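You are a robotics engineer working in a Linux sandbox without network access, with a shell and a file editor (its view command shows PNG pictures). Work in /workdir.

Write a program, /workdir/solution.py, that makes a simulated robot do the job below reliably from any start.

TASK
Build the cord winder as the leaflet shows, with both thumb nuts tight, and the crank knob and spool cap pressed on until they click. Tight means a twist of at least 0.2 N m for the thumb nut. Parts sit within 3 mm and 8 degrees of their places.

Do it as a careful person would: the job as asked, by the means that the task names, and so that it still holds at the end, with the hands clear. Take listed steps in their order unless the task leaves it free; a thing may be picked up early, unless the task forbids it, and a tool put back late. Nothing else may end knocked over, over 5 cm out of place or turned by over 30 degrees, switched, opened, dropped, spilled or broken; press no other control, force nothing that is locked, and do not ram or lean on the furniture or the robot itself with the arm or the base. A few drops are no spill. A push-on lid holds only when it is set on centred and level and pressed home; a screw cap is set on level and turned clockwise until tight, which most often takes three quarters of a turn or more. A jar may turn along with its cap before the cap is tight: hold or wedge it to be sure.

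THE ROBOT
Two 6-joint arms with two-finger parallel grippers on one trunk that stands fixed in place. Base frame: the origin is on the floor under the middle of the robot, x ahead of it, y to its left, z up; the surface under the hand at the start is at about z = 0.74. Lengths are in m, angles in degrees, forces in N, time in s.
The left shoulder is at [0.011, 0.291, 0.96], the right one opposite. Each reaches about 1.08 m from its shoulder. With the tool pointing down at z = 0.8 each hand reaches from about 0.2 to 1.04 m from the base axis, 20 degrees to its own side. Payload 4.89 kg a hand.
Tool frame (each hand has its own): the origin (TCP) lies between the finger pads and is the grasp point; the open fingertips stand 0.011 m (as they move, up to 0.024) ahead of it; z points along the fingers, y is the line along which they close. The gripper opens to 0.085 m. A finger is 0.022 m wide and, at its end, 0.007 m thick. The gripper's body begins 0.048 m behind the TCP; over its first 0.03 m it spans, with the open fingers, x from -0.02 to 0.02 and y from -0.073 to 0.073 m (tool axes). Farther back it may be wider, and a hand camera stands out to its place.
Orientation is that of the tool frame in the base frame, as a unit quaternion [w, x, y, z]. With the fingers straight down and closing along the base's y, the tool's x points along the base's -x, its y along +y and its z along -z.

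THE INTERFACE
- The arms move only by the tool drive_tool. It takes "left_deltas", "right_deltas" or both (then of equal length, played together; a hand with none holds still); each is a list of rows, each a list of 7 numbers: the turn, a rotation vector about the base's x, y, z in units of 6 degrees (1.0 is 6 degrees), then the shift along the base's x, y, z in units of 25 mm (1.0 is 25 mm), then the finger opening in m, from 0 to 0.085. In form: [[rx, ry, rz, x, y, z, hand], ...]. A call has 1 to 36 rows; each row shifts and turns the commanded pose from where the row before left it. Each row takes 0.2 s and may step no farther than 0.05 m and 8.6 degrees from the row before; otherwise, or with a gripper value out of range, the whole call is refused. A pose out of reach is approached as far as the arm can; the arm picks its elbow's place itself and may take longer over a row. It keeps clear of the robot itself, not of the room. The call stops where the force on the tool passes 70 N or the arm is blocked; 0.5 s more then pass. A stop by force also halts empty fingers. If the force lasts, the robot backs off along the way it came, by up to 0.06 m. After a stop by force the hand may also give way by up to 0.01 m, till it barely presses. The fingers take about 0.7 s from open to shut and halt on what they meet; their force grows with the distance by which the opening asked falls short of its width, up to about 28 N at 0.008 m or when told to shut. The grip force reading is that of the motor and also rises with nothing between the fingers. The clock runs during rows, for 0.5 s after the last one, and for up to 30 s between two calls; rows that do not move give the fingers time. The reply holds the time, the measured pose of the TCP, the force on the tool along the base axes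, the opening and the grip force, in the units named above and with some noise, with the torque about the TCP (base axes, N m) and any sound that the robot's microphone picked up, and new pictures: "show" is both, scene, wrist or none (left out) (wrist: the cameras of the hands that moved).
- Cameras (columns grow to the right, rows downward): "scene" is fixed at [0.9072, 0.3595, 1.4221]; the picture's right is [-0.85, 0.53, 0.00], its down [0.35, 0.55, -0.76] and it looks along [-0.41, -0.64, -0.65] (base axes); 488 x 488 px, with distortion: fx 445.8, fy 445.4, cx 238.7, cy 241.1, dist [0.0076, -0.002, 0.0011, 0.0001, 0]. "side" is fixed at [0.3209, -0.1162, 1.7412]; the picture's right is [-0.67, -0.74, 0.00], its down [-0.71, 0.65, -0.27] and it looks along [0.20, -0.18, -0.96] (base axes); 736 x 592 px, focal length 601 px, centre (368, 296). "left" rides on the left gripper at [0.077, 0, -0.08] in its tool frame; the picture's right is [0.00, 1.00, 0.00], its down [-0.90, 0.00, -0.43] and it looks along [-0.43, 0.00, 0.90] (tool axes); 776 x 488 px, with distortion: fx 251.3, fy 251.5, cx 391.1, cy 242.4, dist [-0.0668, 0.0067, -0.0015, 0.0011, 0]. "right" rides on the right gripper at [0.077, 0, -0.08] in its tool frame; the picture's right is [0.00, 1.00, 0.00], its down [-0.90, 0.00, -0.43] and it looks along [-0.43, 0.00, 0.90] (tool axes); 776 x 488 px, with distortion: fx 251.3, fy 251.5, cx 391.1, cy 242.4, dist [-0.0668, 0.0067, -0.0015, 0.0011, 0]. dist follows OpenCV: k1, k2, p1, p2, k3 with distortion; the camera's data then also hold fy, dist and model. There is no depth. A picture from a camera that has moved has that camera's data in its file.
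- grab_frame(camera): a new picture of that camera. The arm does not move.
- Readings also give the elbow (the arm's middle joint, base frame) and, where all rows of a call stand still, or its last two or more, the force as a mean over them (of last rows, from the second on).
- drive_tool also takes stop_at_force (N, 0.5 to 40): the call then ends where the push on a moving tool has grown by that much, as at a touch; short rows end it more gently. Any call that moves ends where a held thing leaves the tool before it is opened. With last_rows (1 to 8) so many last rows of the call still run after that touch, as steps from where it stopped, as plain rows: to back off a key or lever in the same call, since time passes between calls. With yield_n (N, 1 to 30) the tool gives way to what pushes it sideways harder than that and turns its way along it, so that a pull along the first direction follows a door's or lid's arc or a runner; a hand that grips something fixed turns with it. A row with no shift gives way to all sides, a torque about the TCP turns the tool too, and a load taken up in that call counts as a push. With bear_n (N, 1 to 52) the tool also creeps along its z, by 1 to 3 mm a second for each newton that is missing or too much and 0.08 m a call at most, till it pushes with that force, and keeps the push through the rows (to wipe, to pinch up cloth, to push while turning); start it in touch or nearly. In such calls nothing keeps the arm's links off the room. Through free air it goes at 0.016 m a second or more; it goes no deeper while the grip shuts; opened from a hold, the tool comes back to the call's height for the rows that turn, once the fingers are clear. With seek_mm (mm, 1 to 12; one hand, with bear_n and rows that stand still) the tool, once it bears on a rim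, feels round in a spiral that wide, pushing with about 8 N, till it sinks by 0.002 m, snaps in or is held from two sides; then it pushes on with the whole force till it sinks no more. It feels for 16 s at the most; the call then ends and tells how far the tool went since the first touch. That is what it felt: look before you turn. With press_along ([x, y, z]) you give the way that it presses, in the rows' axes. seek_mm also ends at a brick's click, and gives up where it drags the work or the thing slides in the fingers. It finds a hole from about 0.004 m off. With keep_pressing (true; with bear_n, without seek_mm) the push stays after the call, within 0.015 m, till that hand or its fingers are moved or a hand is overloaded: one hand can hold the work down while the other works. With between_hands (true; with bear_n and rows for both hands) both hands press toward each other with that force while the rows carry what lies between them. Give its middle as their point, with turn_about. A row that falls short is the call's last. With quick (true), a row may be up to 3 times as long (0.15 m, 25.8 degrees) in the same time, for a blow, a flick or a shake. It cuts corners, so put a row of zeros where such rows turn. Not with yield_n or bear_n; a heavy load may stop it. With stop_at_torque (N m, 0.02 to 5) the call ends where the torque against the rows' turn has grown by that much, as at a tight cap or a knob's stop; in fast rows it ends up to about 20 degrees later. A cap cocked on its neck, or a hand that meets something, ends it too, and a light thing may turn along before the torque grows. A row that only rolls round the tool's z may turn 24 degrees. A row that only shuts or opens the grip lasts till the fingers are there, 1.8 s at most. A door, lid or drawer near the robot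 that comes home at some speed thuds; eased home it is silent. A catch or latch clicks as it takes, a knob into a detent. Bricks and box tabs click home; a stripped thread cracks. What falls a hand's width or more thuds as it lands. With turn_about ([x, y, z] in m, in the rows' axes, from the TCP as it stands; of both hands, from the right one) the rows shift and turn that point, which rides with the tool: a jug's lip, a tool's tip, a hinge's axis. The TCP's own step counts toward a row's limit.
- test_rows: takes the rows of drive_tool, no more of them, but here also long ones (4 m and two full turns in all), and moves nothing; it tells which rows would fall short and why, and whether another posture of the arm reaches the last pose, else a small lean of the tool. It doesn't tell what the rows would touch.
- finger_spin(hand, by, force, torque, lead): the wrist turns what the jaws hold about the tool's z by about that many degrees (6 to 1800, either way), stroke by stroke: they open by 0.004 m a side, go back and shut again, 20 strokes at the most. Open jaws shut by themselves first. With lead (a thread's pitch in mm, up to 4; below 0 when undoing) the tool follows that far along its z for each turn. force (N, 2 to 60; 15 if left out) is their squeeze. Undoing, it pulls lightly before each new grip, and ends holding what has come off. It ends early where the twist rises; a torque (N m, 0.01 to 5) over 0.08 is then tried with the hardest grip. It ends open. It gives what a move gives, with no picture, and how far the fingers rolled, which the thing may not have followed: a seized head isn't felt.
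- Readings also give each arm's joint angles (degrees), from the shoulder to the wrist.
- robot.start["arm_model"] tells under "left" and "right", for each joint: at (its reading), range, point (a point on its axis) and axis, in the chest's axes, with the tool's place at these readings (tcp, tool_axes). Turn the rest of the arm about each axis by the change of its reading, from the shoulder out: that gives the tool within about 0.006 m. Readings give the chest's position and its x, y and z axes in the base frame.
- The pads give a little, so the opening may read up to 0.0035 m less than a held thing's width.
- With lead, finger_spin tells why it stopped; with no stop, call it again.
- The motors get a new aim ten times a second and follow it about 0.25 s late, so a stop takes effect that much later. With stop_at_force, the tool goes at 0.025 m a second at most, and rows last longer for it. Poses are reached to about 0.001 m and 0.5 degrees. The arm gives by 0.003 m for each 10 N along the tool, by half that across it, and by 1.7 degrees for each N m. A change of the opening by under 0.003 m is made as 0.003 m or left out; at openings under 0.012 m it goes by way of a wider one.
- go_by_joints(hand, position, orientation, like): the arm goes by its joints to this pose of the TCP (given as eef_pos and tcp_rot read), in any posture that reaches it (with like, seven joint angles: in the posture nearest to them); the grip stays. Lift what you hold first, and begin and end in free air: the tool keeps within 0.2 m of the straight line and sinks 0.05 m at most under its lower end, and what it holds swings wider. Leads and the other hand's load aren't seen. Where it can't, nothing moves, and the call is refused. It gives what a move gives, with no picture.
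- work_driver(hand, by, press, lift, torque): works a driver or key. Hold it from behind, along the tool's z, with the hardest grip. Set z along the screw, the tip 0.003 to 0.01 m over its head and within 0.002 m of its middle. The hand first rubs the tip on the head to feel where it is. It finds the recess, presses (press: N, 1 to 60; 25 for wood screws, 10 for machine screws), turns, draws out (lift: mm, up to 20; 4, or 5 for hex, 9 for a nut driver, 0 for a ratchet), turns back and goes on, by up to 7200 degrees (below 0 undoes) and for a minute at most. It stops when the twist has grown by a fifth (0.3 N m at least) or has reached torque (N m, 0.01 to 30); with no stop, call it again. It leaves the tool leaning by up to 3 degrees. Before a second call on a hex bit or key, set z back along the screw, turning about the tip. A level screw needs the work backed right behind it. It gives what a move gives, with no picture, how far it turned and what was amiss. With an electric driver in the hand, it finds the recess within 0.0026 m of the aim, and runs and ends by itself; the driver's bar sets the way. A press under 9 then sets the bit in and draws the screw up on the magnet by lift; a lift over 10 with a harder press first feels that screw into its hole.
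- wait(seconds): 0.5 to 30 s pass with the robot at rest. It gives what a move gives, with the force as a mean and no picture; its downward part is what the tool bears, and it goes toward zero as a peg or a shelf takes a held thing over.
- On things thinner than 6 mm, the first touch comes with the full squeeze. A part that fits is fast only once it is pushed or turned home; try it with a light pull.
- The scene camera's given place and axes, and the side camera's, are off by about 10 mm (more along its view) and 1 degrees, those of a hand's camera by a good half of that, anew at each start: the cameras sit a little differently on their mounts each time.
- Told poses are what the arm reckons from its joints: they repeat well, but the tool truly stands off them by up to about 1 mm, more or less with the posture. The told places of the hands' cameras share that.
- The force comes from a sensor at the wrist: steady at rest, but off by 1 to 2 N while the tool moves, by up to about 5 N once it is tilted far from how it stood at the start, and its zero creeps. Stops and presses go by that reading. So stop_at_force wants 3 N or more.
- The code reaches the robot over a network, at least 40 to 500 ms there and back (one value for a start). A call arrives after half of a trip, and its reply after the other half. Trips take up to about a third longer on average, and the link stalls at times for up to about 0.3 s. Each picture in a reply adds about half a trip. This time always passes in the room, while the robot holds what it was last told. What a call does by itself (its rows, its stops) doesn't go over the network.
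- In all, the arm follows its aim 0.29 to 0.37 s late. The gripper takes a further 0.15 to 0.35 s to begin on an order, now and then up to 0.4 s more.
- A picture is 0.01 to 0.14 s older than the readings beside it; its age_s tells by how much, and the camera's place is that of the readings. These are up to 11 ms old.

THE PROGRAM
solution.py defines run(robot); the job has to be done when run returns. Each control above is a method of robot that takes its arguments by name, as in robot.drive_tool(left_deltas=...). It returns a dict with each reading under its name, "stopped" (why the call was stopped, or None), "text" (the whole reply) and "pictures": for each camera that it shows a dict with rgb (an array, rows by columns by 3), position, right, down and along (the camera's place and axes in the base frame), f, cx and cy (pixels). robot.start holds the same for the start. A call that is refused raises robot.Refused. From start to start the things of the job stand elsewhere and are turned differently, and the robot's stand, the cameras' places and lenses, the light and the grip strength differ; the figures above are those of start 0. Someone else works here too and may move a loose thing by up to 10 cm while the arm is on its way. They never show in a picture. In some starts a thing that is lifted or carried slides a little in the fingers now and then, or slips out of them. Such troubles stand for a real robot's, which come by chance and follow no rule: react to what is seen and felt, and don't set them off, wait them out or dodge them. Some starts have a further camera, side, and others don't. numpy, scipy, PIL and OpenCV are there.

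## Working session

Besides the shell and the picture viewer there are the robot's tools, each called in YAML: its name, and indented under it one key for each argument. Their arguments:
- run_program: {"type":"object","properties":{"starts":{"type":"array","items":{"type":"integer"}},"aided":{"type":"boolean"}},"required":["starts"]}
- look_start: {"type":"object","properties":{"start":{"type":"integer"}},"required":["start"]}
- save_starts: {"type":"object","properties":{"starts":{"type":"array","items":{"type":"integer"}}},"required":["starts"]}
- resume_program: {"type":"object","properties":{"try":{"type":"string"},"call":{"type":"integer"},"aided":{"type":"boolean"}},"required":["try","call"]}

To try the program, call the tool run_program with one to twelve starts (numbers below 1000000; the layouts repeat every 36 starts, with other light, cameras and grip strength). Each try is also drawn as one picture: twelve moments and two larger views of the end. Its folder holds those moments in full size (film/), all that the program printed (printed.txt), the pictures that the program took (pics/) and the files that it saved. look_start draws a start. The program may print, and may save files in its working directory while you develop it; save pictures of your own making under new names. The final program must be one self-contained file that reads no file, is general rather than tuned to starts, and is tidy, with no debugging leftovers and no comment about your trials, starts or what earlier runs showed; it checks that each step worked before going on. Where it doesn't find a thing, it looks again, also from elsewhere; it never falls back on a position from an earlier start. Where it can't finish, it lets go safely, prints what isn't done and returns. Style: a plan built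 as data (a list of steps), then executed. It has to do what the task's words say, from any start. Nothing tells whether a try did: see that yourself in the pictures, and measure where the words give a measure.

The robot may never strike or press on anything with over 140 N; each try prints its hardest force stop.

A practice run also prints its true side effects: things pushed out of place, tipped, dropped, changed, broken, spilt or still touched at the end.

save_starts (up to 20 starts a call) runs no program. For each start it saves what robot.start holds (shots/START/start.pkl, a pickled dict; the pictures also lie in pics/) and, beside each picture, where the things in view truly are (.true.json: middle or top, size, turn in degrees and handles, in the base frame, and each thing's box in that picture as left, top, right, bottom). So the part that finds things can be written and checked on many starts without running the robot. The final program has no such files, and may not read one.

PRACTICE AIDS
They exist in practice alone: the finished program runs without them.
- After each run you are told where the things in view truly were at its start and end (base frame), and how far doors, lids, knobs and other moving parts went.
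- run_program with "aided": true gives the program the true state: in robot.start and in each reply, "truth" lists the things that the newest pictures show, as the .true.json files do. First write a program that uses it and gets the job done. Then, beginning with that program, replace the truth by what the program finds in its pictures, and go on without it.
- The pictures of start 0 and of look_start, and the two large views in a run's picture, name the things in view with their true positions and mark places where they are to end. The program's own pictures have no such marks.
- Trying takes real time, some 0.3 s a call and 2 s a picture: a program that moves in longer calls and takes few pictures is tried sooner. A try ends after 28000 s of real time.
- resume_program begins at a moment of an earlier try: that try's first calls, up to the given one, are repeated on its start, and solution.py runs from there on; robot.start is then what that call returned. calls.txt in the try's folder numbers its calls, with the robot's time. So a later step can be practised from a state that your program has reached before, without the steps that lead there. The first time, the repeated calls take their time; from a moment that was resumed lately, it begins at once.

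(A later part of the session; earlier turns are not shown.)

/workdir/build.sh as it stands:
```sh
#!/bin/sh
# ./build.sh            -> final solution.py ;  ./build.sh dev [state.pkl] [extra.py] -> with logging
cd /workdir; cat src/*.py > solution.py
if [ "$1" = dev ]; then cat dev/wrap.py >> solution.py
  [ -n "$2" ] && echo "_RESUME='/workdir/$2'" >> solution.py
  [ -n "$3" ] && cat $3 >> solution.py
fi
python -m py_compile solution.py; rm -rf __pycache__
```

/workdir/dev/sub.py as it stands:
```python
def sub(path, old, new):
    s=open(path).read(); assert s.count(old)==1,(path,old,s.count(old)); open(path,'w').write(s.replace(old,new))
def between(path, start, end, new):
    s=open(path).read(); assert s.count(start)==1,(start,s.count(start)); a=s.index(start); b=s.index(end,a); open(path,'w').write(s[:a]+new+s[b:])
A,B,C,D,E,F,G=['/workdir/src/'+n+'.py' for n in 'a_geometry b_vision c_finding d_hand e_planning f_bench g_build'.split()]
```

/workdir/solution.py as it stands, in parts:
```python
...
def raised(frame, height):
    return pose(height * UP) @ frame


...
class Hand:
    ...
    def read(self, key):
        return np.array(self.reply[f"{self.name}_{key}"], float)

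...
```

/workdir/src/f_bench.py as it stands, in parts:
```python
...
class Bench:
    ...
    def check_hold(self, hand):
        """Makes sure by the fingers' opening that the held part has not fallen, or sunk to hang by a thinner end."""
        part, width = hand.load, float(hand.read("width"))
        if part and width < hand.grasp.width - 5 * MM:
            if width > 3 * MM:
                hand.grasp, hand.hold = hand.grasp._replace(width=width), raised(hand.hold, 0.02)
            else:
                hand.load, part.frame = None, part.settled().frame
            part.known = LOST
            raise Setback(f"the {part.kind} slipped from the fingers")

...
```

```bash
cd /workdir && cat src/a_geometry.py
```

```text
import contextlib
import functools
import re
from typing import NamedTuple

import cv2
import numpy as np
from scipy import ndimage
from scipy.spatial import ConvexHull
from scipy.spatial.transform import Rotation

MM = 0.001
TABLE = 0.74
UP = np.array([0.0, 0.0, 1.0])


# ---------------------------------------------------------------- poses

def pose(place=(0, 0, 0), yaw=0.0, axes=None):
    """A 4x4 pose from a place and either a turn about z (degrees) or a matrix of axes."""
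    out = np.eye(4)
    out[:3, :3] = Rotation.from_euler("z", yaw, degrees=True).as_matrix() if axes is None else axes
    out[:3, 3] = place
    return out


def inverse(frame):
    return np.linalg.inv(frame)


def apply(frame, points):
    return np.asarray(points, float) @ frame[:3, :3].T + frame[:3, 3]


def nudged(frame, step):
    """The pose shifted by step[:3] and turned about its own origin by the rotation vector step[3:]."""
    return pose(frame[:3, 3] + step[:3], axes=cv2.Rodrigues(np.asarray(step[3:], float))[0] @ frame[:3, :3])


def yaw_of(frame):
    return float(np.degrees(np.arctan2(frame[1, 0], frame[0, 0])))


def lean_of(frame):
    return float(np.degrees(np.arccos(np.clip(frame[2, 2], -1, 1))))


def wrap(angle, period=360.0):
    return (angle + period / 2) % period - period / 2


def heading(degrees):
    return np.array([np.cos(np.radians(degrees)), np.sin(np.radians(degrees)), 0.0])


def unit(vectors):
    return vectors / np.maximum(np.linalg.norm(vectors, axis=-1, keepdims=True), 1e-12)


def turn_between(start, end):
    """The rotation vector of the least turn that takes one direction into another."""
    axis = np.cross(start, end)
    return unit(axis) * np.arctan2(np.linalg.norm(axis), start @ end)


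def raised(frame, height):
    return pose(height * UP) @ frame


# ---------------------------------------------------------------- shapes (drawn in mm)

def ring(radius, z, x=0.0, y=0.0, sides=36, phase=0.0):
    angles = np.radians(phase) + np.arange(sides) * 2 * np.pi / sides
    return np.c_[x + radius * np.cos(angles), y + radius * np.sin(angles), np.full(sides, float(z))]


def lathe(profile, x=0.0, y=0.0, sides=36):
    """A convex turned solid, as its rings, from (radius, height) pairs."""
    return np.array([ring(radius, z, x, y, sides) for radius, z in profile])


def block(profile, x=0.0, y=0.0):
    """A convex solid of rectangular section from (length, width, height) triples."""
    corners = np.array([[1, -1], [1, 1], [-1, 1], [-1, -1]]) / 2
    return np.array([np.c_[corners * [length, width] + [x, y], np.full(4, float(z))]
                     for length, width, z in profile])


def teeth(count, root, tip, thick, height):
    """The pointed teeth of a gear, the first along x."""
    outline = np.array([[root - 0.5, -thick / 2], [tip, -0.25], [tip, 0.25], [root - 0.5, thick / 2]])
    tooth = np.array([np.c_[outline, np.full(4, float(z))] for z in (0, height)])
    return [apply(pose(yaw=360 * k / count), tooth) for k in range(count)]


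OUTLINE, CREASES, GLINTS = range(3)


class Shape:
    """Convex solids, dull or shiny, and the rims of holes in them, with points sampled along all edges."""

    def __init__(self, solids, holes=(), spacing=1.5, shiny=()):
        self.solids = [np.asarray(solid) * MM for solid in [*solids, *shiny]]
        self.holes = [np.asarray(hole) * MM for hole in holes]
        edges, planes = [], []
        for rings in self.solids:
            after = np.roll(rings, -1, axis=1)
            walls = unit(np.cross(after[:-1] - rings[:-1], rings[1:] - rings[:-1]))
            axis = unit(np.cross(rings[0, 1] - rings[0, 0], rings[0, 2] - rings[0, 1]))
            lid = np.tile(axis, (1, rings.shape[1], 1))
            faces = np.concatenate([-lid, walls, lid])
            glints, rounded = len(planes) >= len(solids), rings.shape[1] > 8
            edges.append((rings, after, faces[:-1], faces[1:], glints, glints))
            edges.append((rings[:-1], rings[1:], walls, np.roll(walls, 1, axis=1), glints or rounded, glints))
            normals = np.vstack([walls.reshape(-1, 3), -axis, axis])
            anchors = np.vstack([rings[:-1].reshape(-1, 3), rings[0, 0], rings[-1, 0]])
            planes.append(np.c_[normals, (normals * anchors).sum(1)])
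        for rim in self.holes:
            facing = np.tile(unit(np.cross(rim[1] - rim[0], rim[2] - rim[1])), (len(rim), 1))
            edges.append((rim, np.roll(rim, -1, axis=0), facing, -facing, False, False))
        start, end, first, second = (np.vstack([edge[k].reshape(-1, 3) for edge in edges]) for k in range(4))
        smooth, glints = (np.concatenate([np.full(edge[0].size // 3, edge[k]) for edge in edges]) for k in (4, 5))
        length = np.linalg.norm(end - start, axis=1)
        counts = np.maximum(1, np.round(length / (spacing * MM))).astype(int)
        owner = np.repeat(np.arange(len(counts)), counts)
        share = np.concatenate([(np.arange(count) + 0.5) / count for count in counts])
        self.points = start[owner] + share[:, None] * (end - start)[owner]
        self.tangents = unit(end - start)[owner]
        self.stretch = (length / counts)[owner]
        self.first, self.second, self.smooth, self.glints = first[owner], second[owner], smooth[owner], glints[owner]
        self.on_rim = owner >= len(counts) - sum(len(rim) for rim in self.holes)
        self.planes = np.vstack(planes).astype(np.float32)
        self.groups = np.cumsum([0] + [len(group) for group in planes[:-1]])
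        self.corners = np.vstack([solid.reshape(-1, 3) for solid in self.solids])
        self.middle = (self.corners.min(0) + self.corners.max(0)) / 2
        self.radius = np.linalg.norm(self.corners - self.middle, axis=1).max()

    def skin(self):
        """Points about 3 mm apart on all faces."""
        faces = []
        for rings in self.solids:
            lids = np.broadcast_to(rings.mean(1, keepdims=True), rings.shape)
            mesh = np.concatenate([lids[:1], rings, lids[-1:]])
            mesh = np.concatenate([mesh, mesh[:, :1]], axis=1)
            for band in (mesh[k:k + 2] for k in range(len(mesh) - 1)):
                splits = [np.ceil(np.linalg.norm(np.diff(band, axis=k), axis=2).max() / (3 * MM)) for k in (0, 1)]
                counts = np.multiply(splits, np.subtract(band.shape[:2], 1)) + 1
                faces.append(ndimage.zoom(band, (*counts / band.shape[:2], 1), order=1, mode="nearest").reshape(-1, 3))
        points = np.vstack(faces)
        return points[np.unique(np.round(points / (2 * MM)), axis=0, return_index=True)[1]]

    def bulk(self):
        """The corners of each solid that is neither a tooth nor a pin, and the centre of their mass."""
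        solids = [solid.reshape(-1, 3) for solid in self.solids]
        solids = [solid for solid in solids if ConvexHull(solid).volume > (8 * MM) ** 3]
        volumes = [ConvexHull(solid).volume for solid in solids]
        return solids, np.average([solid.mean(0) for solid in solids], 0, volumes)

    def rests(self):
        """The planes on which it lies at rest: outward normal and offset."""
        planes, centre = ConvexHull(self.corners).equations, self.bulk[1]
        feet = centre - (planes @ np.r_[centre, 1])[:, None] * planes[:, :3]
        return planes[(feet @ planes[:, :3].T + planes[:, 3]).max(1) < 0.01 * MM]

    def hides(self, points, eye, grown=-0.15 * MM):
        """Which points the solids hide from the eye; both are given in the shape's frame."""
        normals, offsets = self.planes[:, :3], self.planes[:, 3] + grown
        room = offsets - points.astype(np.float32) @ normals.T
        slope = (eye - points).astype(np.float32) @ normals.T
        reach = room / np.where(np.abs(slope) < 1e-9, 1e-9, slope)
        enters = np.maximum.reduceat(np.where(slope <= -1e-9, reach, 0), self.groups, axis=1)
        leaves = np.minimum.reduceat(np.where(slope > -1e-9, reach, 1), self.groups, axis=1)
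        return (np.maximum(enters, 0) < np.minimum(leaves, 1)).any(1)

    def seen_from(self, eye, detail):
        """The indices of the edge points that show from the eye: outline and rims, then creases, then what is shiny."""
        first = ((eye - self.points) * self.first).sum(1) > 0
        second = ((eye - self.points) * self.second).sum(1) > 0
        shown = np.where(self.on_rim, first, (first ^ second) | ((detail >= CREASES) & first & ~self.smooth))
        index = np.flatnonzero(shown & ((detail >= GLINTS) | ~self.glints))
        return index[~self.hides(self.points[index], eye)]

    def distance(self, points):
        """How far each point lies outside the solids, at the least."""
        beyond = points.astype(np.float32) @ self.planes[:, :3].T - self.planes[:, 3]
        return np.maximum.reduceat(beyond, self.groups, axis=1).min(1)


def hexagon(flats, z):
    return ring(flats / np.sqrt(3), z, sides=6)


def bore(rim, height=None):
    """The rims of a hole that goes up from the underside, and through if the part's height is given."""
    return [rim[::-1]] + ([] if height is None else [rim + height * UP])


def slab(outline, half_width):
    """A convex outline in the y-z plane, drawn out along x."""
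    return np.array([np.c_[np.full(len(outline), x), outline] for x in (-half_width, half_width)])


GEAR_AXES = {"large gear": -47.0, "idler gear": -0.4, "spindle gear": 32.1}
STUDS = (-111.0, 77.0)
TAB = 115.0
CRANK_ARM = 36.0

SHAPES = {
    "base": Shape(
        [block([(268.8, 89.2, 3), (268.8, 89.2, 13.5)]), block([(6, 12, 13.5), (6, 12, 28.5), (4, 10, 30)], TAB)]
        + [lathe([(8, 13.5), (8, 15.3)], x) for x in GEAR_AXES.values()]
        + [lathe([(3.9, 15.3), (3.9, top - 2), (2.5, top)], x, sides=24)
           for x, top in zip(GEAR_AXES.values(), (34.2, 26.6, 34.2))]
        + [lathe([(8.8, 13.5), (8.8, 27)], x) for x in STUDS]
        + [lathe([(3, 27), (3, 47.6), (1.8, 49.1)], x, sides=24) for x in STUDS], spacing=2),
    "large gear": Shape(
        [lathe([(23.7, 0), (23.7, 10.1)], sides=52), lathe([(8.8, 10.1), (8.8, 22.5)]),
         [hexagon(12, 22.5), hexagon(12, 33.3), hexagon(8.1, 36.5)]] + teeth(26, 23.7, 27.8, 2.2, 10.1),
        bore(ring(4.2, 0, sides=24)), 2),
    "idler gear": Shape(
        [lathe([(17.7, 0), (17.7, 10)], sides=40)] + teeth(20, 17.7, 21.8, 2.0, 10),
        bore(ring(4.2, 0, sides=24), 10), 2),
    "spindle gear": Shape(
        [lathe([(9.6, 0), (9.6, 10)]), lathe([(8, 10), (8, 22.5)]),
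         [hexagon(10, 22.5), hexagon(10, 61.6), hexagon(6, 64.3)],
         lathe([(3, 64.3), (3, 74), (2, 75.5)], sides=24)] + teeth(12, 9.6, 13.8, 1.6, 10),
        bore(ring(4.2, 0, sides=24)), 2),
    "bridge": Shape(
        [block([(215.9, 31.7, 0), (215.9, 31.7, 10)])],
        [rim for radius, x in ((3.5, -94), (9.7, -30), (8.7, 49.1), (3.5, 94))
         for rim in bore(ring(radius, 0, x), 10)], 2),
    "thumb nut": Shape(
        [lathe([(12.7, 4), (12.7, 14), (12.1, 15.1)]), lathe([(8, 0), (8, 4)])], bore(ring(3.1, 0, sides=24), 15.1)),
    "crank": Shape(
        [lathe([(11.9, 0), (11.9, 14.1)]), lathe([(8.9, 0), (8.9, 14.1)], CRANK_ARM),
         block([(22, 13.9, 1.4), (22, 13.9, 11.5)], 20),
         lathe([(3, 14.1), (3, 28.7), (1.8, 30.2)], CRANK_ARM, sides=24)],
        bore(hexagon(14.4, 0), 14.1)),
    "crank knob": Shape([lathe([(9.3, 0), (9.3, 24.1), (6.1, 28.2)])], bore(ring(3.2, 0, sides=24))),
    "spool": Shape(
        [lathe([(22.9, 0), (22.9, 3.1)], sides=48), lathe([(10.9, 3.1), (10.9, 37.1)]),
         lathe([(22.9, 37.1), (22.9, 40.2)], sides=48)], bore(hexagon(12.3, 0), 40.2)),
    "spool cap": Shape([lathe([(11.85, 0), (11.85, 11.8), (9.1, 15.1)])], bore(ring(3.2, 0, sides=24))),
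    "cord guide": Shape(
        [block([(17.7, 23.7, 0), (17.7, 23.7, 22.6)])], bore(block([(7, 13, 0)])[0]), spacing=1,
        shiny=[lathe([(2, 22.6), (2, 37)], sides=8), slab(ring(7.8, 0, y=43.9, sides=12)[:, :2], 1.4)]),
    "leaflet": Shape([slab([(-96, 0), (95, 0), (58, 265), (55, 265)], 210)], spacing=6),
}


def fingertip(opening):
    """How far the fingertips stand ahead of the tool's origin; they swing on an arc."""
    return 0.0238 - 0.057 + np.sqrt(0.057 ** 2 - (opening / 2 - 0.006) ** 2)


@functools.cache
def gripper(opening_mm):
    """The gripper with its camera, in the tool frame."""
    half, tip = opening_mm / 2, fingertip(opening_mm * MM) / MM
    finger = [([(half, tip - 37.5), (half + 7.5, tip - 37.5), (half + 7.5, tip), (half, tip)], 11),
              ([(half + 7.5, tip - 38), (half + 15, tip - 38), (half + 15, tip - 5), (half + 7.5, tip - 5)], 8),
              ([(1, -88), (max(half + 38, 73), tip - 101), (half + 38, tip - 46), (half + 15, tip - 38),
                (half + 1, tip - 38)], 17)]
    solids = [apply(pose(yaw=turn), slab(outline, width)) for outline, width in finger for turn in (0, 180)]
    solids += [block([(40, 90, -100), (40, 90, -80), (40, 50, -50)]), lathe([(42, -290), (42, -100)], sides=12),
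               block([(28, 40, -127), (28, 40, -85)], -44), block([(40, 30, -122), (40, 30, -86)], 87)]
    return Shape(solids, spacing=6)


LOST, ROUGHLY, CLOSELY = range(3)


class Thing:
    """Something on the table, in the hand or on the winder, its pose, and how well that is known."""

    def __init__(self, kind, frame, known=ROUGHLY):
        self.kind, self.frame, self.shape, self.known = kind, frame, SHAPES[kind], known

    @property
    def middle(self):
        return apply(self.frame, self.shape.middle)

    @property
    def centre(self):
        return apply(self.frame, self.shape.bulk[1])

    @property
    def foot(self):
        return apply(self.frame, self.shape.corners)[:, 2].min()

    def turned(self, turn):
        """Its like, turned about its centre by a rotation vector."""
        return Thing(self.kind, nudged(pose(self.centre), np.r_[0, 0, 0, turn]) @ pose(-self.centre) @ self.frame)

    def settled(self):
        """Its like, at rest on the table in the nearest pose in which it can rest."""
        downs = self.shape.rests[:, :3] @ self.frame[:3, :3].T
        like = self.turned(turn_between(downs[downs[:, 2].argmin()], -UP))
        return Thing(self.kind, raised(like.frame, TABLE - like.foot))

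    def at_rest(self, tolerance=2 * MM):
        return np.linalg.norm(apply(self.frame - self.settled().frame, self.shape.corners), axis=1).max() < tolerance

    def stands(self):
        """Whether it is known to stand upright on the table."""
        return self.known != LOST and lean_of(self.frame) < 0.5 and abs(self.frame[2, 3] - TABLE) < 0.5 * MM
```

```bash
cd /workdir && cat src/b_vision.py src/c_finding.py
```

```text
# ---------------------------------------------------------------- pictures

CAMERA_IN_TOOL = pose((0.0765, 0, -0.0802), axes=np.array([[0, -0.9026, -0.4305], [1, 0, 0], [0, -0.4305, 0.9026]]))
MOUNT_SPREAD = np.r_[[6 * MM] * 3, [np.radians(0.7)] * 3]
WOOD = (4.85, 0.23, 0.35)
PAINTS = {
    "wood": ((0, 0, 0), (0.35, 0.035, 0.055)),
    "green": ((-0.5, -0.45, -0.11), (0.35, 0.11, 0.07)),
    "white": ((0.2, -0.165, -0.27), (0.35, 0.05, 0.06)),
    "grey": ((-0.35, -0.13, -0.24), (0.27, 0.06, 0.08)),
    "black": ((-1.2, -0.07, -0.16), (0.3, 0.08, 0.15)),
    "yellow": ((-0.3, 0.06, 0.8), (0.45, 0.08, 0.3)),
    "orange": ((-0.7, 0.48, 0.55), (0.35, 0.1, 0.3)),
    "red": ((-0.8, 0.85, -0.02), (0.35, 0.18, 0.15)),
    "blue": ((-0.55, -0.57, -0.85), (0.4, 0.16, 0.14)),
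}


def spread(shift_mm=(0, 0, 0), turn_degrees=(0, 0, 0)):
    return np.r_[np.multiply(shift_mm, MM), np.radians(turn_degrees)]


ON_TABLE = spread((10, 10, 0), (0, 0, 15))
NEAR_BY = spread((2, 2, 0), (0, 0, 3))
ANYHOW = spread((6, 6, 6), (12, 12, 12))
NARROW, WIDE = (2, 1.5), (6, 4, 2.5, 1.5)


class Mount:
    """How a hand's camera sits off its told place, as a step in the camera's own frame."""

    def __init__(self):
        self.step = np.zeros(6)
        self.doubt = 8 * MM


class View:
    """A picture of a hand's camera, with the geometry to look things up in it."""

    def __init__(self, picture, mount, opening):
        self.image = cv2.GaussianBlur(picture["rgb"].astype(np.float32), (0, 0), 0.6)
        self.matrix = np.array([[picture["f"], 0, picture["cx"]],
                                [0, picture.get("fy", picture["f"]), picture["cy"]], [0, 0, 1]])
        self.distortion = np.array(picture.get("dist", np.zeros(5)), float)
        left, _, right = np.linalg.svd(np.c_[picture["right"], picture["down"], picture["along"]])
        self.told = pose(picture["position"], axes=left @ right)
        self.tool = self.told @ inverse(CAMERA_IN_TOOL)
        self.mount, self.gripper = mount, gripper(round(opening / MM))

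    @property
    def camera(self):
        return self.told @ nudged(np.eye(4), self.mount.step)

    def project(self, points):
        """Pixels of points; what lies far outside the lens's field lands outside the picture."""
        local = apply(inverse(self.camera), points)
        x, y = (local[..., k] / np.maximum(local[..., 2], 1e-3) for k in (0, 1))
        k1, k2, p1, p2, k3 = self.distortion
        square = np.minimum(x * x + y * y, 5.0)
        radial = 1 + square * (k1 + square * (k2 + square * k3))
        x, y = np.clip(x, -3, 3), np.clip(y, -3, 3)
        bent = np.stack([x * radial + 2 * p1 * x * y + p2 * (square + 2 * x * x),
                         y * radial + 2 * p2 * x * y + p1 * (square + 2 * y * y)], axis=-1)
        return bent * np.diag(self.matrix)[:2] + self.matrix[:2, 2]

    def on_plane(self, pixels, height):
        """Where the rays through these pixels meet a level plane."""
        flat = cv2.undistortPointsIter(np.asarray(pixels, float).reshape(-1, 1, 2), self.matrix, self.distortion,
                                       None, None, (cv2.TERM_CRITERIA_COUNT, 20, 0))[:, 0]
        camera = self.camera
        rays = np.c_[flat, np.ones(len(flat))] @ camera[:3, :3].T
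        return camera[:3, 3] + rays * ((height - camera[2, 3]) / np.minimum(rays[:, 2:], -0.05))

    def shows(self, points, blockers=(), border=6):
        """Which points lie in the picture and behind neither the fingers nor the blockers."""
        pixels = self.project(points)
        shown = ((pixels > border) & (pixels < np.array(self.image.shape[1::-1]) - border)).all(1)
        eye = self.camera[:3, 3]
        covers = [(self.gripper, self.tool, self.mount.doubt)] + [(thing.shape, thing.frame, MM) for thing in blockers]
        for shape, frame, margin in covers:
            back = inverse(frame)
            local, local_eye = apply(back, points), apply(back, eye)
            aside = np.linalg.norm(np.cross(unit(local - local_eye), shape.middle - local_eye), axis=1)
            index = np.flatnonzero(shown & (aside < shape.radius + margin))
            if len(index):
                near_eye = local[index] + 0.8 * (local_eye - local[index])
                shown[index] = ~shape.hides(local[index], near_eye if shape is self.gripper else local_eye, margin)
        return shown

    def tone(self):
        """Each pixel's brightness, red over green and green over blue, as logarithms and relative to the table."""
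        tone = cv2.transform(np.log(self.image + 4), np.array([[1 / 3, 1 / 3, 1 / 3], [1, -1, 0], [0, 1, -1]]))
        some, table = tone[::6, ::6].reshape(-1, 3), np.array(WOOD)
        for window in (0.15, 0.1, 0.06):
            alike = (np.linalg.norm(some[:, 1:] - table[1:], axis=1) < window) & (some[:, 0] > table[0] - 0.6)
            table = np.median(some[alike], axis=0) if alike.sum() > 50 else table
        return tone - table.astype(np.float32)

    def painted(self, paint):
        """How likely each pixel shows this paint, and not the table or some other one."""
        own, table = (cv2.transform(cv2.transform(self.tone, np.c_[np.eye(3), np.negative(middle)]) ** 2,
                                    np.power([scatter], -2.0)) for middle, scatter in (PAINTS[paint], PAINTS["wood"]))
        rival = 10 if paint == "wood" else np.minimum(table + 3, 10)
        return 1 / (1 + np.exp(np.minimum((own - rival) / 2, 30)))

    def clear(self, blockers=()):
        """A mask of the pixels in which neither the fingers nor the blockers hide the table."""
        height, width = self.image.shape[:2]
        pixels = np.stack(np.meshgrid(np.arange(3.5, width, 8), np.arange(3.5, height, 8)), axis=-1)
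        shown = self.shows(self.on_plane(pixels, TABLE), blockers).reshape(pixels.shape[:2])
        return cv2.resize(shown.astype(np.float32), (width, height))

    def sample(self, pixels, layer=None, method=cv2.INTER_LINEAR):
        pixels = np.asarray(pixels, np.float32)
        return cv2.remap(self.image if layer is None else layer, pixels[..., 0], pixels[..., 1], method,
                         borderMode=cv2.BORDER_REPLICATE)


class Edges:
    """A thing's edges as one view should show them, matched with the nearest edges in the picture."""

    def __init__(self, view, thing, blockers=(), detail=CREASES):
        shape, frame = thing.shape, thing.frame
        index = shape.seen_from(apply(inverse(frame), view.camera[:3, 3]), detail)
        points = apply(frame, shape.points[index])
        shown = view.shows(points, [other for other in blockers if other is not thing])
        self.view, self.points, index = view, points[shown], index[shown]
        self.share = shown.sum() / max(len(shown), 1)
        self.pixels = view.project(self.points)
        along = (view.project(self.points + 1e-4 * shape.tangents[index] @ frame[:3, :3].T) - self.pixels) / 1e-4
        self.length = np.linalg.norm(along, axis=1) * shape.stretch[index]
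        self.along = unit(along)
        self.across = self.along[:, ::-1] * [1, -1]

    def match(self, reach):
        """Finds each point's gap (pixels) to an edge within reach, and how clear that edge is (0 to 1)."""
        steps = np.arange(-reach - 1, reach + 1.01, 0.25)
        lines = self.pixels[:, None] + steps[:, None] * self.across[:, None]
        profile = np.mean([self.view.sample(lines + shift * self.along[:, None], method=cv2.INTER_CUBIC)
                           for shift in (-0.8, 0, 0.8)], axis=0)
        slope = np.linalg.norm(profile[:, 4:] - profile[:, :-4], axis=2)
        before, here, after = slope[:, :-2], slope[:, 1:-1], slope[:, 2:]
        merit = (here >= np.maximum(before, after)) * here * np.exp(-0.5 * (steps[3:-3] / reach) ** 2)
        best = np.arange(len(merit)), merit.argmax(1)
        before, here, after = before[best], here[best], after[best]
        vertex = np.clip(0.5 * (before - after) / np.minimum(before - 2 * here + after, -1e-6), -1, 1)
        self.gap = steps[3:-3][best[1]] + 0.25 * vertex
        self.clarity = (merit[best] > 0) * here ** 2 / (here ** 2 + 12.0 ** 2)
        return self

    def slopes(self, frame):
        """How the points move across their edges (pixels) with a small step of the thing in this frame."""
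        pull = np.stack([((self.view.project(self.points + 1e-4 * axis) - self.pixels) * self.across).sum(1) / 1e-4
                         for axis in np.eye(3)], axis=1)
        return np.c_[pull @ frame[:3, :3], np.cross(self.points - frame[:3, 3], pull) @ frame[:3, :3]]


def matched(views, thing, reach, blockers, detail=None):
    """A thing's edges in each view. Creases lie close together, so unless told only a short reach matches them."""
    detail = detail if detail is not None else CREASES if reach < 3 else OUTLINE
    found = [Edges(view, thing, blockers, detail) for view in views]
    return [edges.match(reach) for edges in found if len(edges.points) >= 8]


def robust_step(slopes, matches, reach, offset, spreads):
    """The step that closes most gaps, drawn towards the starting guess, from which it stands off by offset."""
    gaps = np.concatenate([edges.gap for edges in matches])
    trust = np.concatenate([edges.clarity * np.minimum(edges.length, 3) for edges in matches])
    scaled = slopes * spreads
    drawn = offset / np.where(spreads > 0, spreads, np.inf)
    step = np.zeros(len(spreads))
    for scale in np.geomspace(1.5, 0.4, 6) * reach:
        weights = trust / (1 + ((gaps - scaled @ step) / scale) ** 2) ** 2
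        step = np.linalg.solve(scaled.T @ (scaled * weights[:, None]) + np.eye(len(step)),
                               scaled.T @ (weights * gaps) - drawn)
    return step * spreads


def fit(thing, views, blockers, spreads=ON_TABLE, reaches=NARROW, riders=()):
    """Moves a thing, together with its riders, onto their edges in the pictures."""
    starts, about, total = {each: each.frame for each in (thing, *riders)}, pose(thing.middle), np.zeros(6)
    for reach in reaches:
        matches = [edges for each in starts for edges in matched(views, each, reach, blockers)]
        if not matches:
            return
        moved = about @ pose(total[:3])
        total += robust_step(np.vstack([edges.slopes(moved) for edges in matches]), matches, reach, total, spreads)
        for each, start in starts.items():
            each.frame = about @ nudged(np.eye(4), total) @ inverse(about) @ start


def borne_out(thing, views, blockers, detail):
    """The length (pixels) of a thing's edges that the pictures bear out, and the length that they should show."""
    matches = matched(views, thing, 2, blockers, detail)
    return np.array([sum((edges.length * edges.clarity / (1 + (edges.gap / 0.9) ** 4)).sum() for edges in matches),
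                     sum(edges.length.sum() for edges in matches)])


def agreement(thing, views, blockers=(), detail=OUTLINE, riders=()):
    """The share of the edges of a thing and its riders that the pictures bear out."""
    borne, total = sum(borne_out(each, views, blockers, detail) for each in (thing, *riders))
    return borne / max(total, 30)


def try_out(thing, frames, views, blockers, spreads=NEAR_BY, reaches=NARROW, riders=()):
    """Fits a thing from each of these poses, keeps the fit that the pictures bear out best, and tells how well."""
    seats, outcomes = {each: inverse(thing.frame) @ each.frame for each in (thing, *riders)}, []

    def put(frame):
        for each, seat in seats.items():
            each.frame = frame @ seat

    for frame in frames:
        put(frame)
        fit(thing, views, blockers, spreads, reaches, riders)
        outcomes.append((agreement(thing, views, blockers, CREASES, riders), thing.frame))
    share, frame = max(outcomes, key=lambda outcome: outcome[0])
    put(frame)
    return share


def spun(frame, turns):
    return [frame @ pose(yaw=turn) for turn in turns]


def shifted(frame, way, lengths_mm):
    return [pose(way * length * MM) @ frame for length in lengths_mm]


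def calibrate(things, views, reaches):
    """Fits the cameras' mounts together with the places of things that stand on the table."""
    mounts = list({id(view.mount): view.mount for view in views}.values())
    spreads = np.concatenate([MOUNT_SPREAD] * len(mounts) + [ON_TABLE] * len(things))
    for reach in reaches:
        rows, matches = [], []
        for number, thing in enumerate(things, len(mounts)):
            for edges in matched(views, thing, reach, things):
                row = np.zeros((len(edges.points), len(spreads) // 6, 6))
                row[:, number] = edges.slopes(pose(thing.frame[:3, 3]))
                row[:, mounts.index(edges.view.mount)] = -edges.slopes(edges.view.camera)
                rows.append(row.reshape(len(row), -1))
                matches.append(edges)
        if not matches:
            return
        offset = np.concatenate([mount.step for mount in mounts] + [np.zeros(6 * len(things))])
        steps = robust_step(np.vstack(rows), matches, reach, offset, spreads).reshape(-1, 6)
        for mount, step in zip(mounts, steps):
            mount.step = mount.step + step
        for thing, step in zip(things, steps[len(mounts):]):
            thing.frame = nudged(thing.frame, step)
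    for mount in mounts:
        mount.doubt = 1.5 * MM


# ---------------------------------------------------------------- finding things

CELL = 4 * MM
PAINT_OF = {"base": "green", "leaflet": "white", "bridge": "white", "large gear": "white", "idler gear": "yellow",
            "thumb nut": "yellow", "spindle gear": "orange", "crank": "black", "spool cap": "black",
            "crank knob": "red", "spool": "blue", "cord guide": "grey"}
COARSE_TURNS = {"base": range(0, 180, 5), "leaflet": range(-130, -49, 5), "bridge": range(0, 180, 4),
                "crank": range(0, 360, 15)}
ROUGH_TURNS = {"cord guide": range(0, 180, 30)}
FINE_TURNS = {"base": (0, 180), "bridge": (0, 180), "large gear": range(0, 180, 2), "idler gear": range(0, 18, 2),
              "spindle gear": range(0, 60, 3), "spool": range(0, 60, 4)}


class Grid:
    """A grid of cells over the table."""

    def __init__(self, corner, counts):
        self.corner, self.counts = np.array(corner), np.array(counts)

    def place(self, cells):
        return self.corner + (np.asarray(cells) + 0.5) * CELL

    def distances(self, spot):
        return np.linalg.norm(self.place(np.moveaxis(np.indices(self.counts), 0, -1)) - spot[:2], axis=2)

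    def cells(self, points, split=1):
        """The indices of the cells under these points, in a grid that is split times finer."""
        return tuple(np.clip((points[:, :2] - self.corner) * (split / CELL), 0, self.counts * split - 1).astype(int).T)

    def paint_maps(self, views, paint, heights, blockers=()):
        """For each view and height: how well it sees each cell, and how likely the paint lies in that line of sight."""
        knots = self.place(np.moveaxis(np.indices(self.counts // 4), 0, -1) * 4 + 1.5)
        for view in views:
            layer, weights, paints = np.dstack([view.clear(blockers), view.painted(paint)]), [], []
            for height in heights:
                points = np.dstack([knots, np.full(knots.shape[:2], TABLE + height)])
                nearness = 0.1 / ((points - view.camera[:3, 3]) ** 2).sum(2)
                maps = cv2.resize(np.dstack([view.project(points), nearness]), tuple(self.counts[::-1]))
                sampled = view.sample(maps[..., :2], layer)
                weights.append(sampled[..., 0] * maps[..., 2])
                paints.append(sampled[..., 1])
            yield np.float32(weights), np.float32(paints)


WORK_AREA = Grid((0.26, -0.9), (240, 340))


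@functools.cache
def stencil(kind):
    """Level cuts through a thing: their heights, and weights that count its inside for it and its surround against."""
    shape = SHAPES[kind]
    half = int((np.linalg.norm(shape.corners[:, :2], axis=1).max() + 12 * MM) / CELL)
    cells = (np.moveaxis(np.indices((2 * half + 1,) * 2), 0, -1).reshape(-1, 2) - half) * CELL
    levels = np.arange(1 * MM, 7 * MM if kind == "leaflet" else shape.corners[:, 2].max(), 2 * MM)
    distance = np.array([shape.distance(np.c_[cells, np.full(len(cells), level)]) for level in levels])
    heights, distance = levels[2::4], np.minimum.accumulate(distance[::-1])[::-1][2::4]
    inside, around = distance < 0, (distance > 3 * MM) & (distance < 10 * MM)
    if kind == "leaflet":
        inside, around = inside & (cells[:, 1] < -60 * MM), around & (cells[:, 1] < -60 * MM)
    kept = inside.sum(1) > 0.1 * inside.sum(1).max()
    weights = inside[kept] / inside[kept].sum() - 0.7 * around[kept] / around[kept].sum()
    return heights[kept], np.float32(weights).reshape(-1, 2 * half + 1, 2 * half + 1)


def candidates(kind, views, blockers, most=5):
    """The poses at which the pictures best show the paint of such a thing in its shape, with their scores."""
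    heights, cuts = stencil(kind)
    seen, painted = 0.05, 0
    for weights, paints in WORK_AREA.paint_maps(views, PAINT_OF[kind], heights, blockers):
        seen, painted = seen + weights, painted + weights * paints
    turns, half = COARSE_TURNS.get(kind, [0]), cuts.shape[1] // 2
    scores = np.array([sum(cv2.filter2D(layer, -1, cv2.warpAffine(cut, turning, cut.shape), borderType=0)
                           for layer, cut in zip(painted / seen, cuts))
                       for turning in (cv2.getRotationMatrix2D((half, half), turn, 1) for turn in turns)])
    best, found = scores.max(0), []
    while len(found) < most and best.max() > 0.15:
        row, column = np.unravel_index(best.argmax(), best.shape)
        frame = pose((*WORK_AREA.place((row, column)), TABLE), turns[scores[:, row, column].argmax()])
        found.append((Thing(kind, frame), float(best[row, column])))
        cv2.circle(best, (int(column), int(row)), max(half - 1, 6), 0, -1)
    return found


def nearest(views, thing, count=4):
    showing = [view for view in views if view.shows(apply(thing.frame, thing.shape.points[::25])).mean() > 0.4]
    return sorted(showing, key=lambda view: np.linalg.norm(view.camera[:3, 3] - thing.middle))[:count]


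def overlaps(thing, other):
    return other.shape.distance(apply(inverse(other.frame) @ thing.frame, [(0, 0, 5 * MM)]))[0] < 3 * MM


def find(kind, views, known):
    """The likeliest thing of this kind that stands on the table and is none of the known things, or None."""
    best, best_merit = None, 0.12
    for thing, score in candidates(kind, views, [other for other in known if other.kind == "leaflet"]):
        if score < best_merit or any(overlaps(thing, other) for other in known):
            continue
        near = nearest(views, thing)
        try_out(thing, spun(thing.frame, ROUGH_TURNS.get(kind, [0])), near, known, ON_TABLE, WIDE)
        merit = score * agreement(thing, near, known)
        if merit > best_merit:
            best, best_merit = thing, merit
    if best and kind in ("base", "bridge"):
        find_turn(best, nearest(views, best), known)
    return best


def find_turn(thing, views, known):
    """Finds which way round a plate lies, or how teeth and flats stand."""
    try_out(thing, spun(thing.frame, FINE_TURNS.get(thing.kind, [0])), views, known, reaches=())


def clutter_map(views, known):
    """The cells of the work area in which no view shows bare table and no known thing stands."""
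    bare = np.max([(weights[0] > 0.1) * paints[0] for weights, paints in WORK_AREA.paint_maps(views, "wood", [0])], 0)
    taken = np.zeros(bare.shape, bool)
    for thing in known:
        taken[WORK_AREA.cells(apply(thing.frame, thing.shape.skin))] = True
    strange = ndimage.binary_opening((bare < 0.85) & ~ndimage.binary_dilation(taken, iterations=4), np.ones((3, 3)))
    return strange | ndimage.binary_closing(strange, np.ones((9, 9)))


# ---------------------------------------------------------------- finding a part however it lies

LOOKALIKES = [{"white", "grey"}, {"yellow", "orange"}, {"orange", "red"}]
SAME_BOTH_WAYS_UP = ("bridge", "idler gear", "spool")


def lookalikes(kind, things):
    """The things whose paint may be taken for this kind's; the leaflet shows all paints."""
    alike = [{PAINT_OF[kind]}, *LOOKALIKES]
    return [thing for thing in things if {PAINT_OF[kind], PAINT_OF[thing.kind]} in alike or thing.kind == "leaflet"]


def lumps(kind, views, known, favour, most):
    """Where the pictures show a lump of this kind's paint that is none of the known things, the likeliest first."""
    heights, seen, painted = np.arange(6, 100, 6) * MM, 0, 0
    for weights, paints in WORK_AREA.paint_maps(views, PAINT_OF[kind], heights, lookalikes(kind, known)):
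        seen, painted = seen + (weights > 0.05), painted + (weights > 0.05) * paints
    size = min(0.5 * SHAPES[kind].radius, 15 * MM) / CELL
    filled = ndimage.gaussian_filter((painted / np.maximum(seen, 3)) ** 3, (0.7, size, size))
    filled *= 1 - 5 * heights[:, None, None]
    best, found = filled.max(0) * (filled.max(0) > 0.05) * favour, []
    while len(found) < most and best.max() > 0:
        row, column = np.unravel_index(best.argmax(), best.shape)
        found.append(np.r_[WORK_AREA.place((row, column)), TABLE + heights[filled[:, row, column].argmax()]])
        cv2.circle(best, (int(column), int(row)), int(SHAPES[kind].radius / CELL + 5), 0, -1)
    return found


def paint_share(thing, views, blockers):
    """The share of a thing's skin that the pictures show, and show in its paint."""
    skin, paint = apply(thing.frame, thing.shape.skin), PAINT_OF[thing.kind]
    return np.mean([view.shows(skin, blockers) * view.sample([view.project(skin)], view.painted(paint))
                    for view in views])


class Cutout:
    """A plane through a spot, square to a view's line of sight. Its cells hold votes for a paint and for edges."""

    def __init__(self, view, kind, spot, leeway, known):
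        self.eye, radius = view.camera[:3, 3], SHAPES[kind].radius
        sight, depth, cell = unit(spot - self.eye), np.linalg.norm(spot - self.eye), min(radius / 16, 3 * MM)
        right = unit(np.cross(view.camera[:3, 1], sight))
        frame = pose(self.eye, axes=np.c_[right, np.cross(sight, right), sight])
        self.back, self.scale, self.cell = inverse(frame), depth / cell, cell
        self.half, self.rim = int(1.4 * radius / cell), int(1.8 * leeway / cell) + 1
        span = np.arange(-self.half - self.rim, self.half + self.rim + 1) * cell
        points = apply(frame, np.stack(np.meshgrid(span, span, depth), axis=-1).reshape(-1, 3))
        pixels = view.project(points)
        shown = (view.shows(points, [thing for thing in known if thing.kind != "base"])
                 & view.shows(view.on_plane(pixels, TABLE), lookalikes(kind, known))).reshape(len(span), -1, 1)
        split = np.ceil(self.scale ** -1 * view.matrix[0, 0])
        pixels = cv2.resize(pixels.reshape(len(span), -1, 2), None, fx=split, fy=split)
        down, across = np.gradient(view.sample(pixels), axis=(0, 1))
        edges = ((across + 1j * down) ** 2).sum(2) / ((across ** 2 + down ** 2).sum(2) + 6 ** 2)
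        votes = np.dstack([view.sample(pixels, view.painted(PAINT_OF[kind])) - 0.35, -edges.real, -edges.imag])
        votes = np.float32(votes * [1, 1.5 * split, 1.5 * split])
        votes = cv2.resize(votes, shown.shape[:2], interpolation=cv2.INTER_AREA)
        self.votes = cv2.GaussianBlur(votes * shown, (0, 0), 0.7)

    def cells(self, points):
        local = apply(self.back, points)
        return local[:, :2] / local[:, 2:] * self.scale

    def tally(self, thing, places):
        """The votes that a thing at the spot gathers when it is moved to each of the places."""
        shape, (area, edges) = thing.shape, (np.zeros((2 * self.half + 1,) * 2, kind) for kind in (np.uint8, complex))
        for solid in shape.bulk[0]:
            corners = np.int32((self.cells(apply(thing.frame, solid)) + self.half) * 16)
            cv2.fillConvexPoly(area, cv2.convexHull(corners), 1, shift=4)
        index = shape.seen_from(apply(inverse(thing.frame), self.eye), GLINTS)
        starts, ends = (self.cells(apply(thing.frame, shape.points[index] + shape.tangents[index] * along))
                        for along in (0, shape.stretch[index, None]))
        strokes = (ends - starts) @ (1, 1j)
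        columns, rows = np.int32(starts + self.half + 0.5).clip(0, 2 * self.half).T
        np.add.at(edges, (rows, columns), strokes ** 2 / (np.abs(strokes) + 1e-9))
        votes = cv2.matchTemplate(self.votes, np.float32(np.dstack([area, edges.real, edges.imag])), cv2.TM_CCORR)
        columns, rows = np.int32(self.cells(places) + self.rim + 0.5).clip(0, 2 * self.rim).T
        return votes[rows, columns]


def likely_poses(kind, views, spot, known, most=10):
    """Parts of this kind near a spot, each turned differently, that gather the most votes in all views."""
    chance, centre = np.random.default_rng(0), SHAPES[kind].bulk[1]
    trials = [Thing(kind, pose(axes=axes)) for axes in Rotation.random(300, chance).as_matrix()]
    trials += [trial.settled() for trial in trials]
    leeway = 14 * MM + 0.5 * SHAPES[kind].radius
    for scatter in np.radians((12, 6, 3)):
        cutouts = [Cutout(view, kind, spot, leeway, known) for view in views]
        places = spot + np.moveaxis(np.indices((17,) * 3) - 8, 0, -1).reshape(-1, 3) * leeway / 8
        merits, best = {}, []
        for trial in trials:
            trial.frame = pose(spot, axes=trial.frame[:3, :3]) @ pose(-centre)
            votes = sum(cutout.tally(trial, places) for cutout in cutouts)
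            votes[places[:, 2] - spot[2] + trial.foot < TABLE - 3 * MM] = -np.inf
            trial.frame, merits[trial] = pose(places[votes.argmax()] - spot) @ trial.frame, votes.max()
        for trial in sorted(trials, key=merits.get, reverse=True):
            axes = [2] + [0] * (kind in COARSE_TURNS)
            if len(best) < most and all(np.abs(trial.frame - other.frame)[:3, axes].max() > 0.3 for other in best):
                best.append(trial)
        spot, leeway = best[0].centre, 0.6 * leeway
        trials = best + [trial.turned(turn) for trial in best for turn in chance.normal(0, scatter, (20, 3))]
    return best


def find_anyhow(kind, views, spot, known):
    """The part of this kind near a spot that the pictures bear out best, however it lies."""
    def best_of(trials):
        trials += [trial.settled() for trial in trials]
        for trial in trials:
            fit(trial, views, known, spread((6, 6, 0.3), (1, 1, 12)), (6, 4))
            fit(trial, views, known, ANYHOW, (4, 2.5, 1.5, 1.5))
        return max(trials, key=lambda trial: borne_out(trial, views, known, GLINTS) @ (1 + 0.1 * trial.at_rest(), -0.2))

    best = best_of(likely_poses(kind, views, spot, known))
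    quarters = [axis * turn for axis in best.frame.T[:3, :3] for turn in np.radians((90, 180, 270))]
    best = best_of([best] + [best.turned(turn) for turn in quarters])
    if kind in SAME_BOTH_WAYS_UP and lean_of(best.frame) > 90:
        best.frame = best.frame @ pose(2 * best.shape.middle, axes=np.diag([1.0, -1, -1]))
    find_turn(best, views, known)
    fit(best, views, known, ANYHOW, (2, 1.5, 1.5))
    if best.at_rest():
        best = best.settled()
        fit(best, views, known)
    return best
```

```bash
cd /workdir && cat > /tmp/e.py <<'EOF'
exec(open('dev/sub.py').read())
sub(F,'''                hand.grasp, hand.hold = hand.grasp._replace(width=width), raised(hand.hold, 0.02)
''','''                hand.grasp = hand.grasp._replace(width=width, room=hand.grasp.opening - width)
                hand.hold = raised(hand.hold, 0.02)
''')
EOF
python /tmp/e.py && ./build.sh dev && grep -n "room=hand.grasp" solution.py && cat dev/sm.py && cat dev/lg.sh && free -m && mkdir -p bak/src_021 && cp src/*.py bak/src_021/ && df -h /workdir | tail -1 && du -sh runs
```

```text
1185:                hand.grasp = hand.grasp._replace(width=width, room=hand.grasp.opening - width)
# summary of runs: sm.py 21
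import sys,glob,re,numpy as np
for d in sorted(glob.glob('/workdir/runs/%03d_start*'%int(sys.argv[1])),key=lambda d:int(d.split('start')[-1])):
    try: L=open(d+'/dev.log').read()
    except OSError: continue
    base=[(m.group(1),np.array(m.group(2).split(),float),float(m.group(3))) for m in re.finditer(r'#(\d+) t\d+  base \[(.*?)\] ([\d.]+)',L)]
    if not base: print(d); continue
    lo=lambda pat:min([(float(m.group('v')),m.group('k'),m.group(1)) for m in re.finditer(r'#(\d+) t\d+  '+pat,L)],default='')
    print(d.split('/')[-1],'base min %.2f max'%min(b[2] for b in base),np.abs([b[1] for b in base]).max(0),
      'recog',*lo(r'recognise (?P<k>[a-z ]+?)  \[.*\] (?P<v>[\d.]+)'),'| held',*lo(r'held (?P<k>[a-z ]+) w.*\] (?P<v>[\d.]+)'),'| conf',*lo(r'confirmed  (?P<k>[a-z ]+) (?P<v>[\d.]+)'))
    step='';w={}
    for l in L.split('\n'):
        if ' STEP ' in l: step=' '.join(l.split()[4:]).split(' cpu')[0]
        if ' wiggle ' in l: w[step]=w.get(step,0)+1
    print('    wiggles',w,'tight',''.join(x[0] for x in re.findall(r' tight (\w+)',L)),'ran',re.findall(r'ran down (\d+)',L),'thumb',re.findall(r' thumb (True.*|False.*)',L),'rss',max(map(int,re.findall(r'rss (\d+)',L)),default=0))
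    for l in L.split('\n'):
        if re.search('examined|SETBACK|Traceback|Stopped|crack|thud|blocked|hold False',l): print('    ',re.sub(' +',' ',l)[:170])
#!/bin/sh
# lg.sh run_start from to
awk -v a=$2 -v b=$3 '{n=substr($1,2)+0; if(n>=a&&n<=b) print}' runs/$(echo $1 | awk -F_ '{printf "%03d_start%s",$1,$2}')/dev.log | sed "s/drive_ right //; s/drive_ left/L/; s/'stop_at_force': /sf/; s/'bear_n': /bear/; s/stopped in row/row/; s/ (right hand)//; s/np.float64//g; s/  */ /g" | cut -c1-${4:-150}
               total        used        free      shared  buff/cache   available
Mem:            3984         368        3527          13         319        3616
Swap:              0           0           0
/dev/vda        252G  5.8G   76G   8% /
4.1G	runs
```

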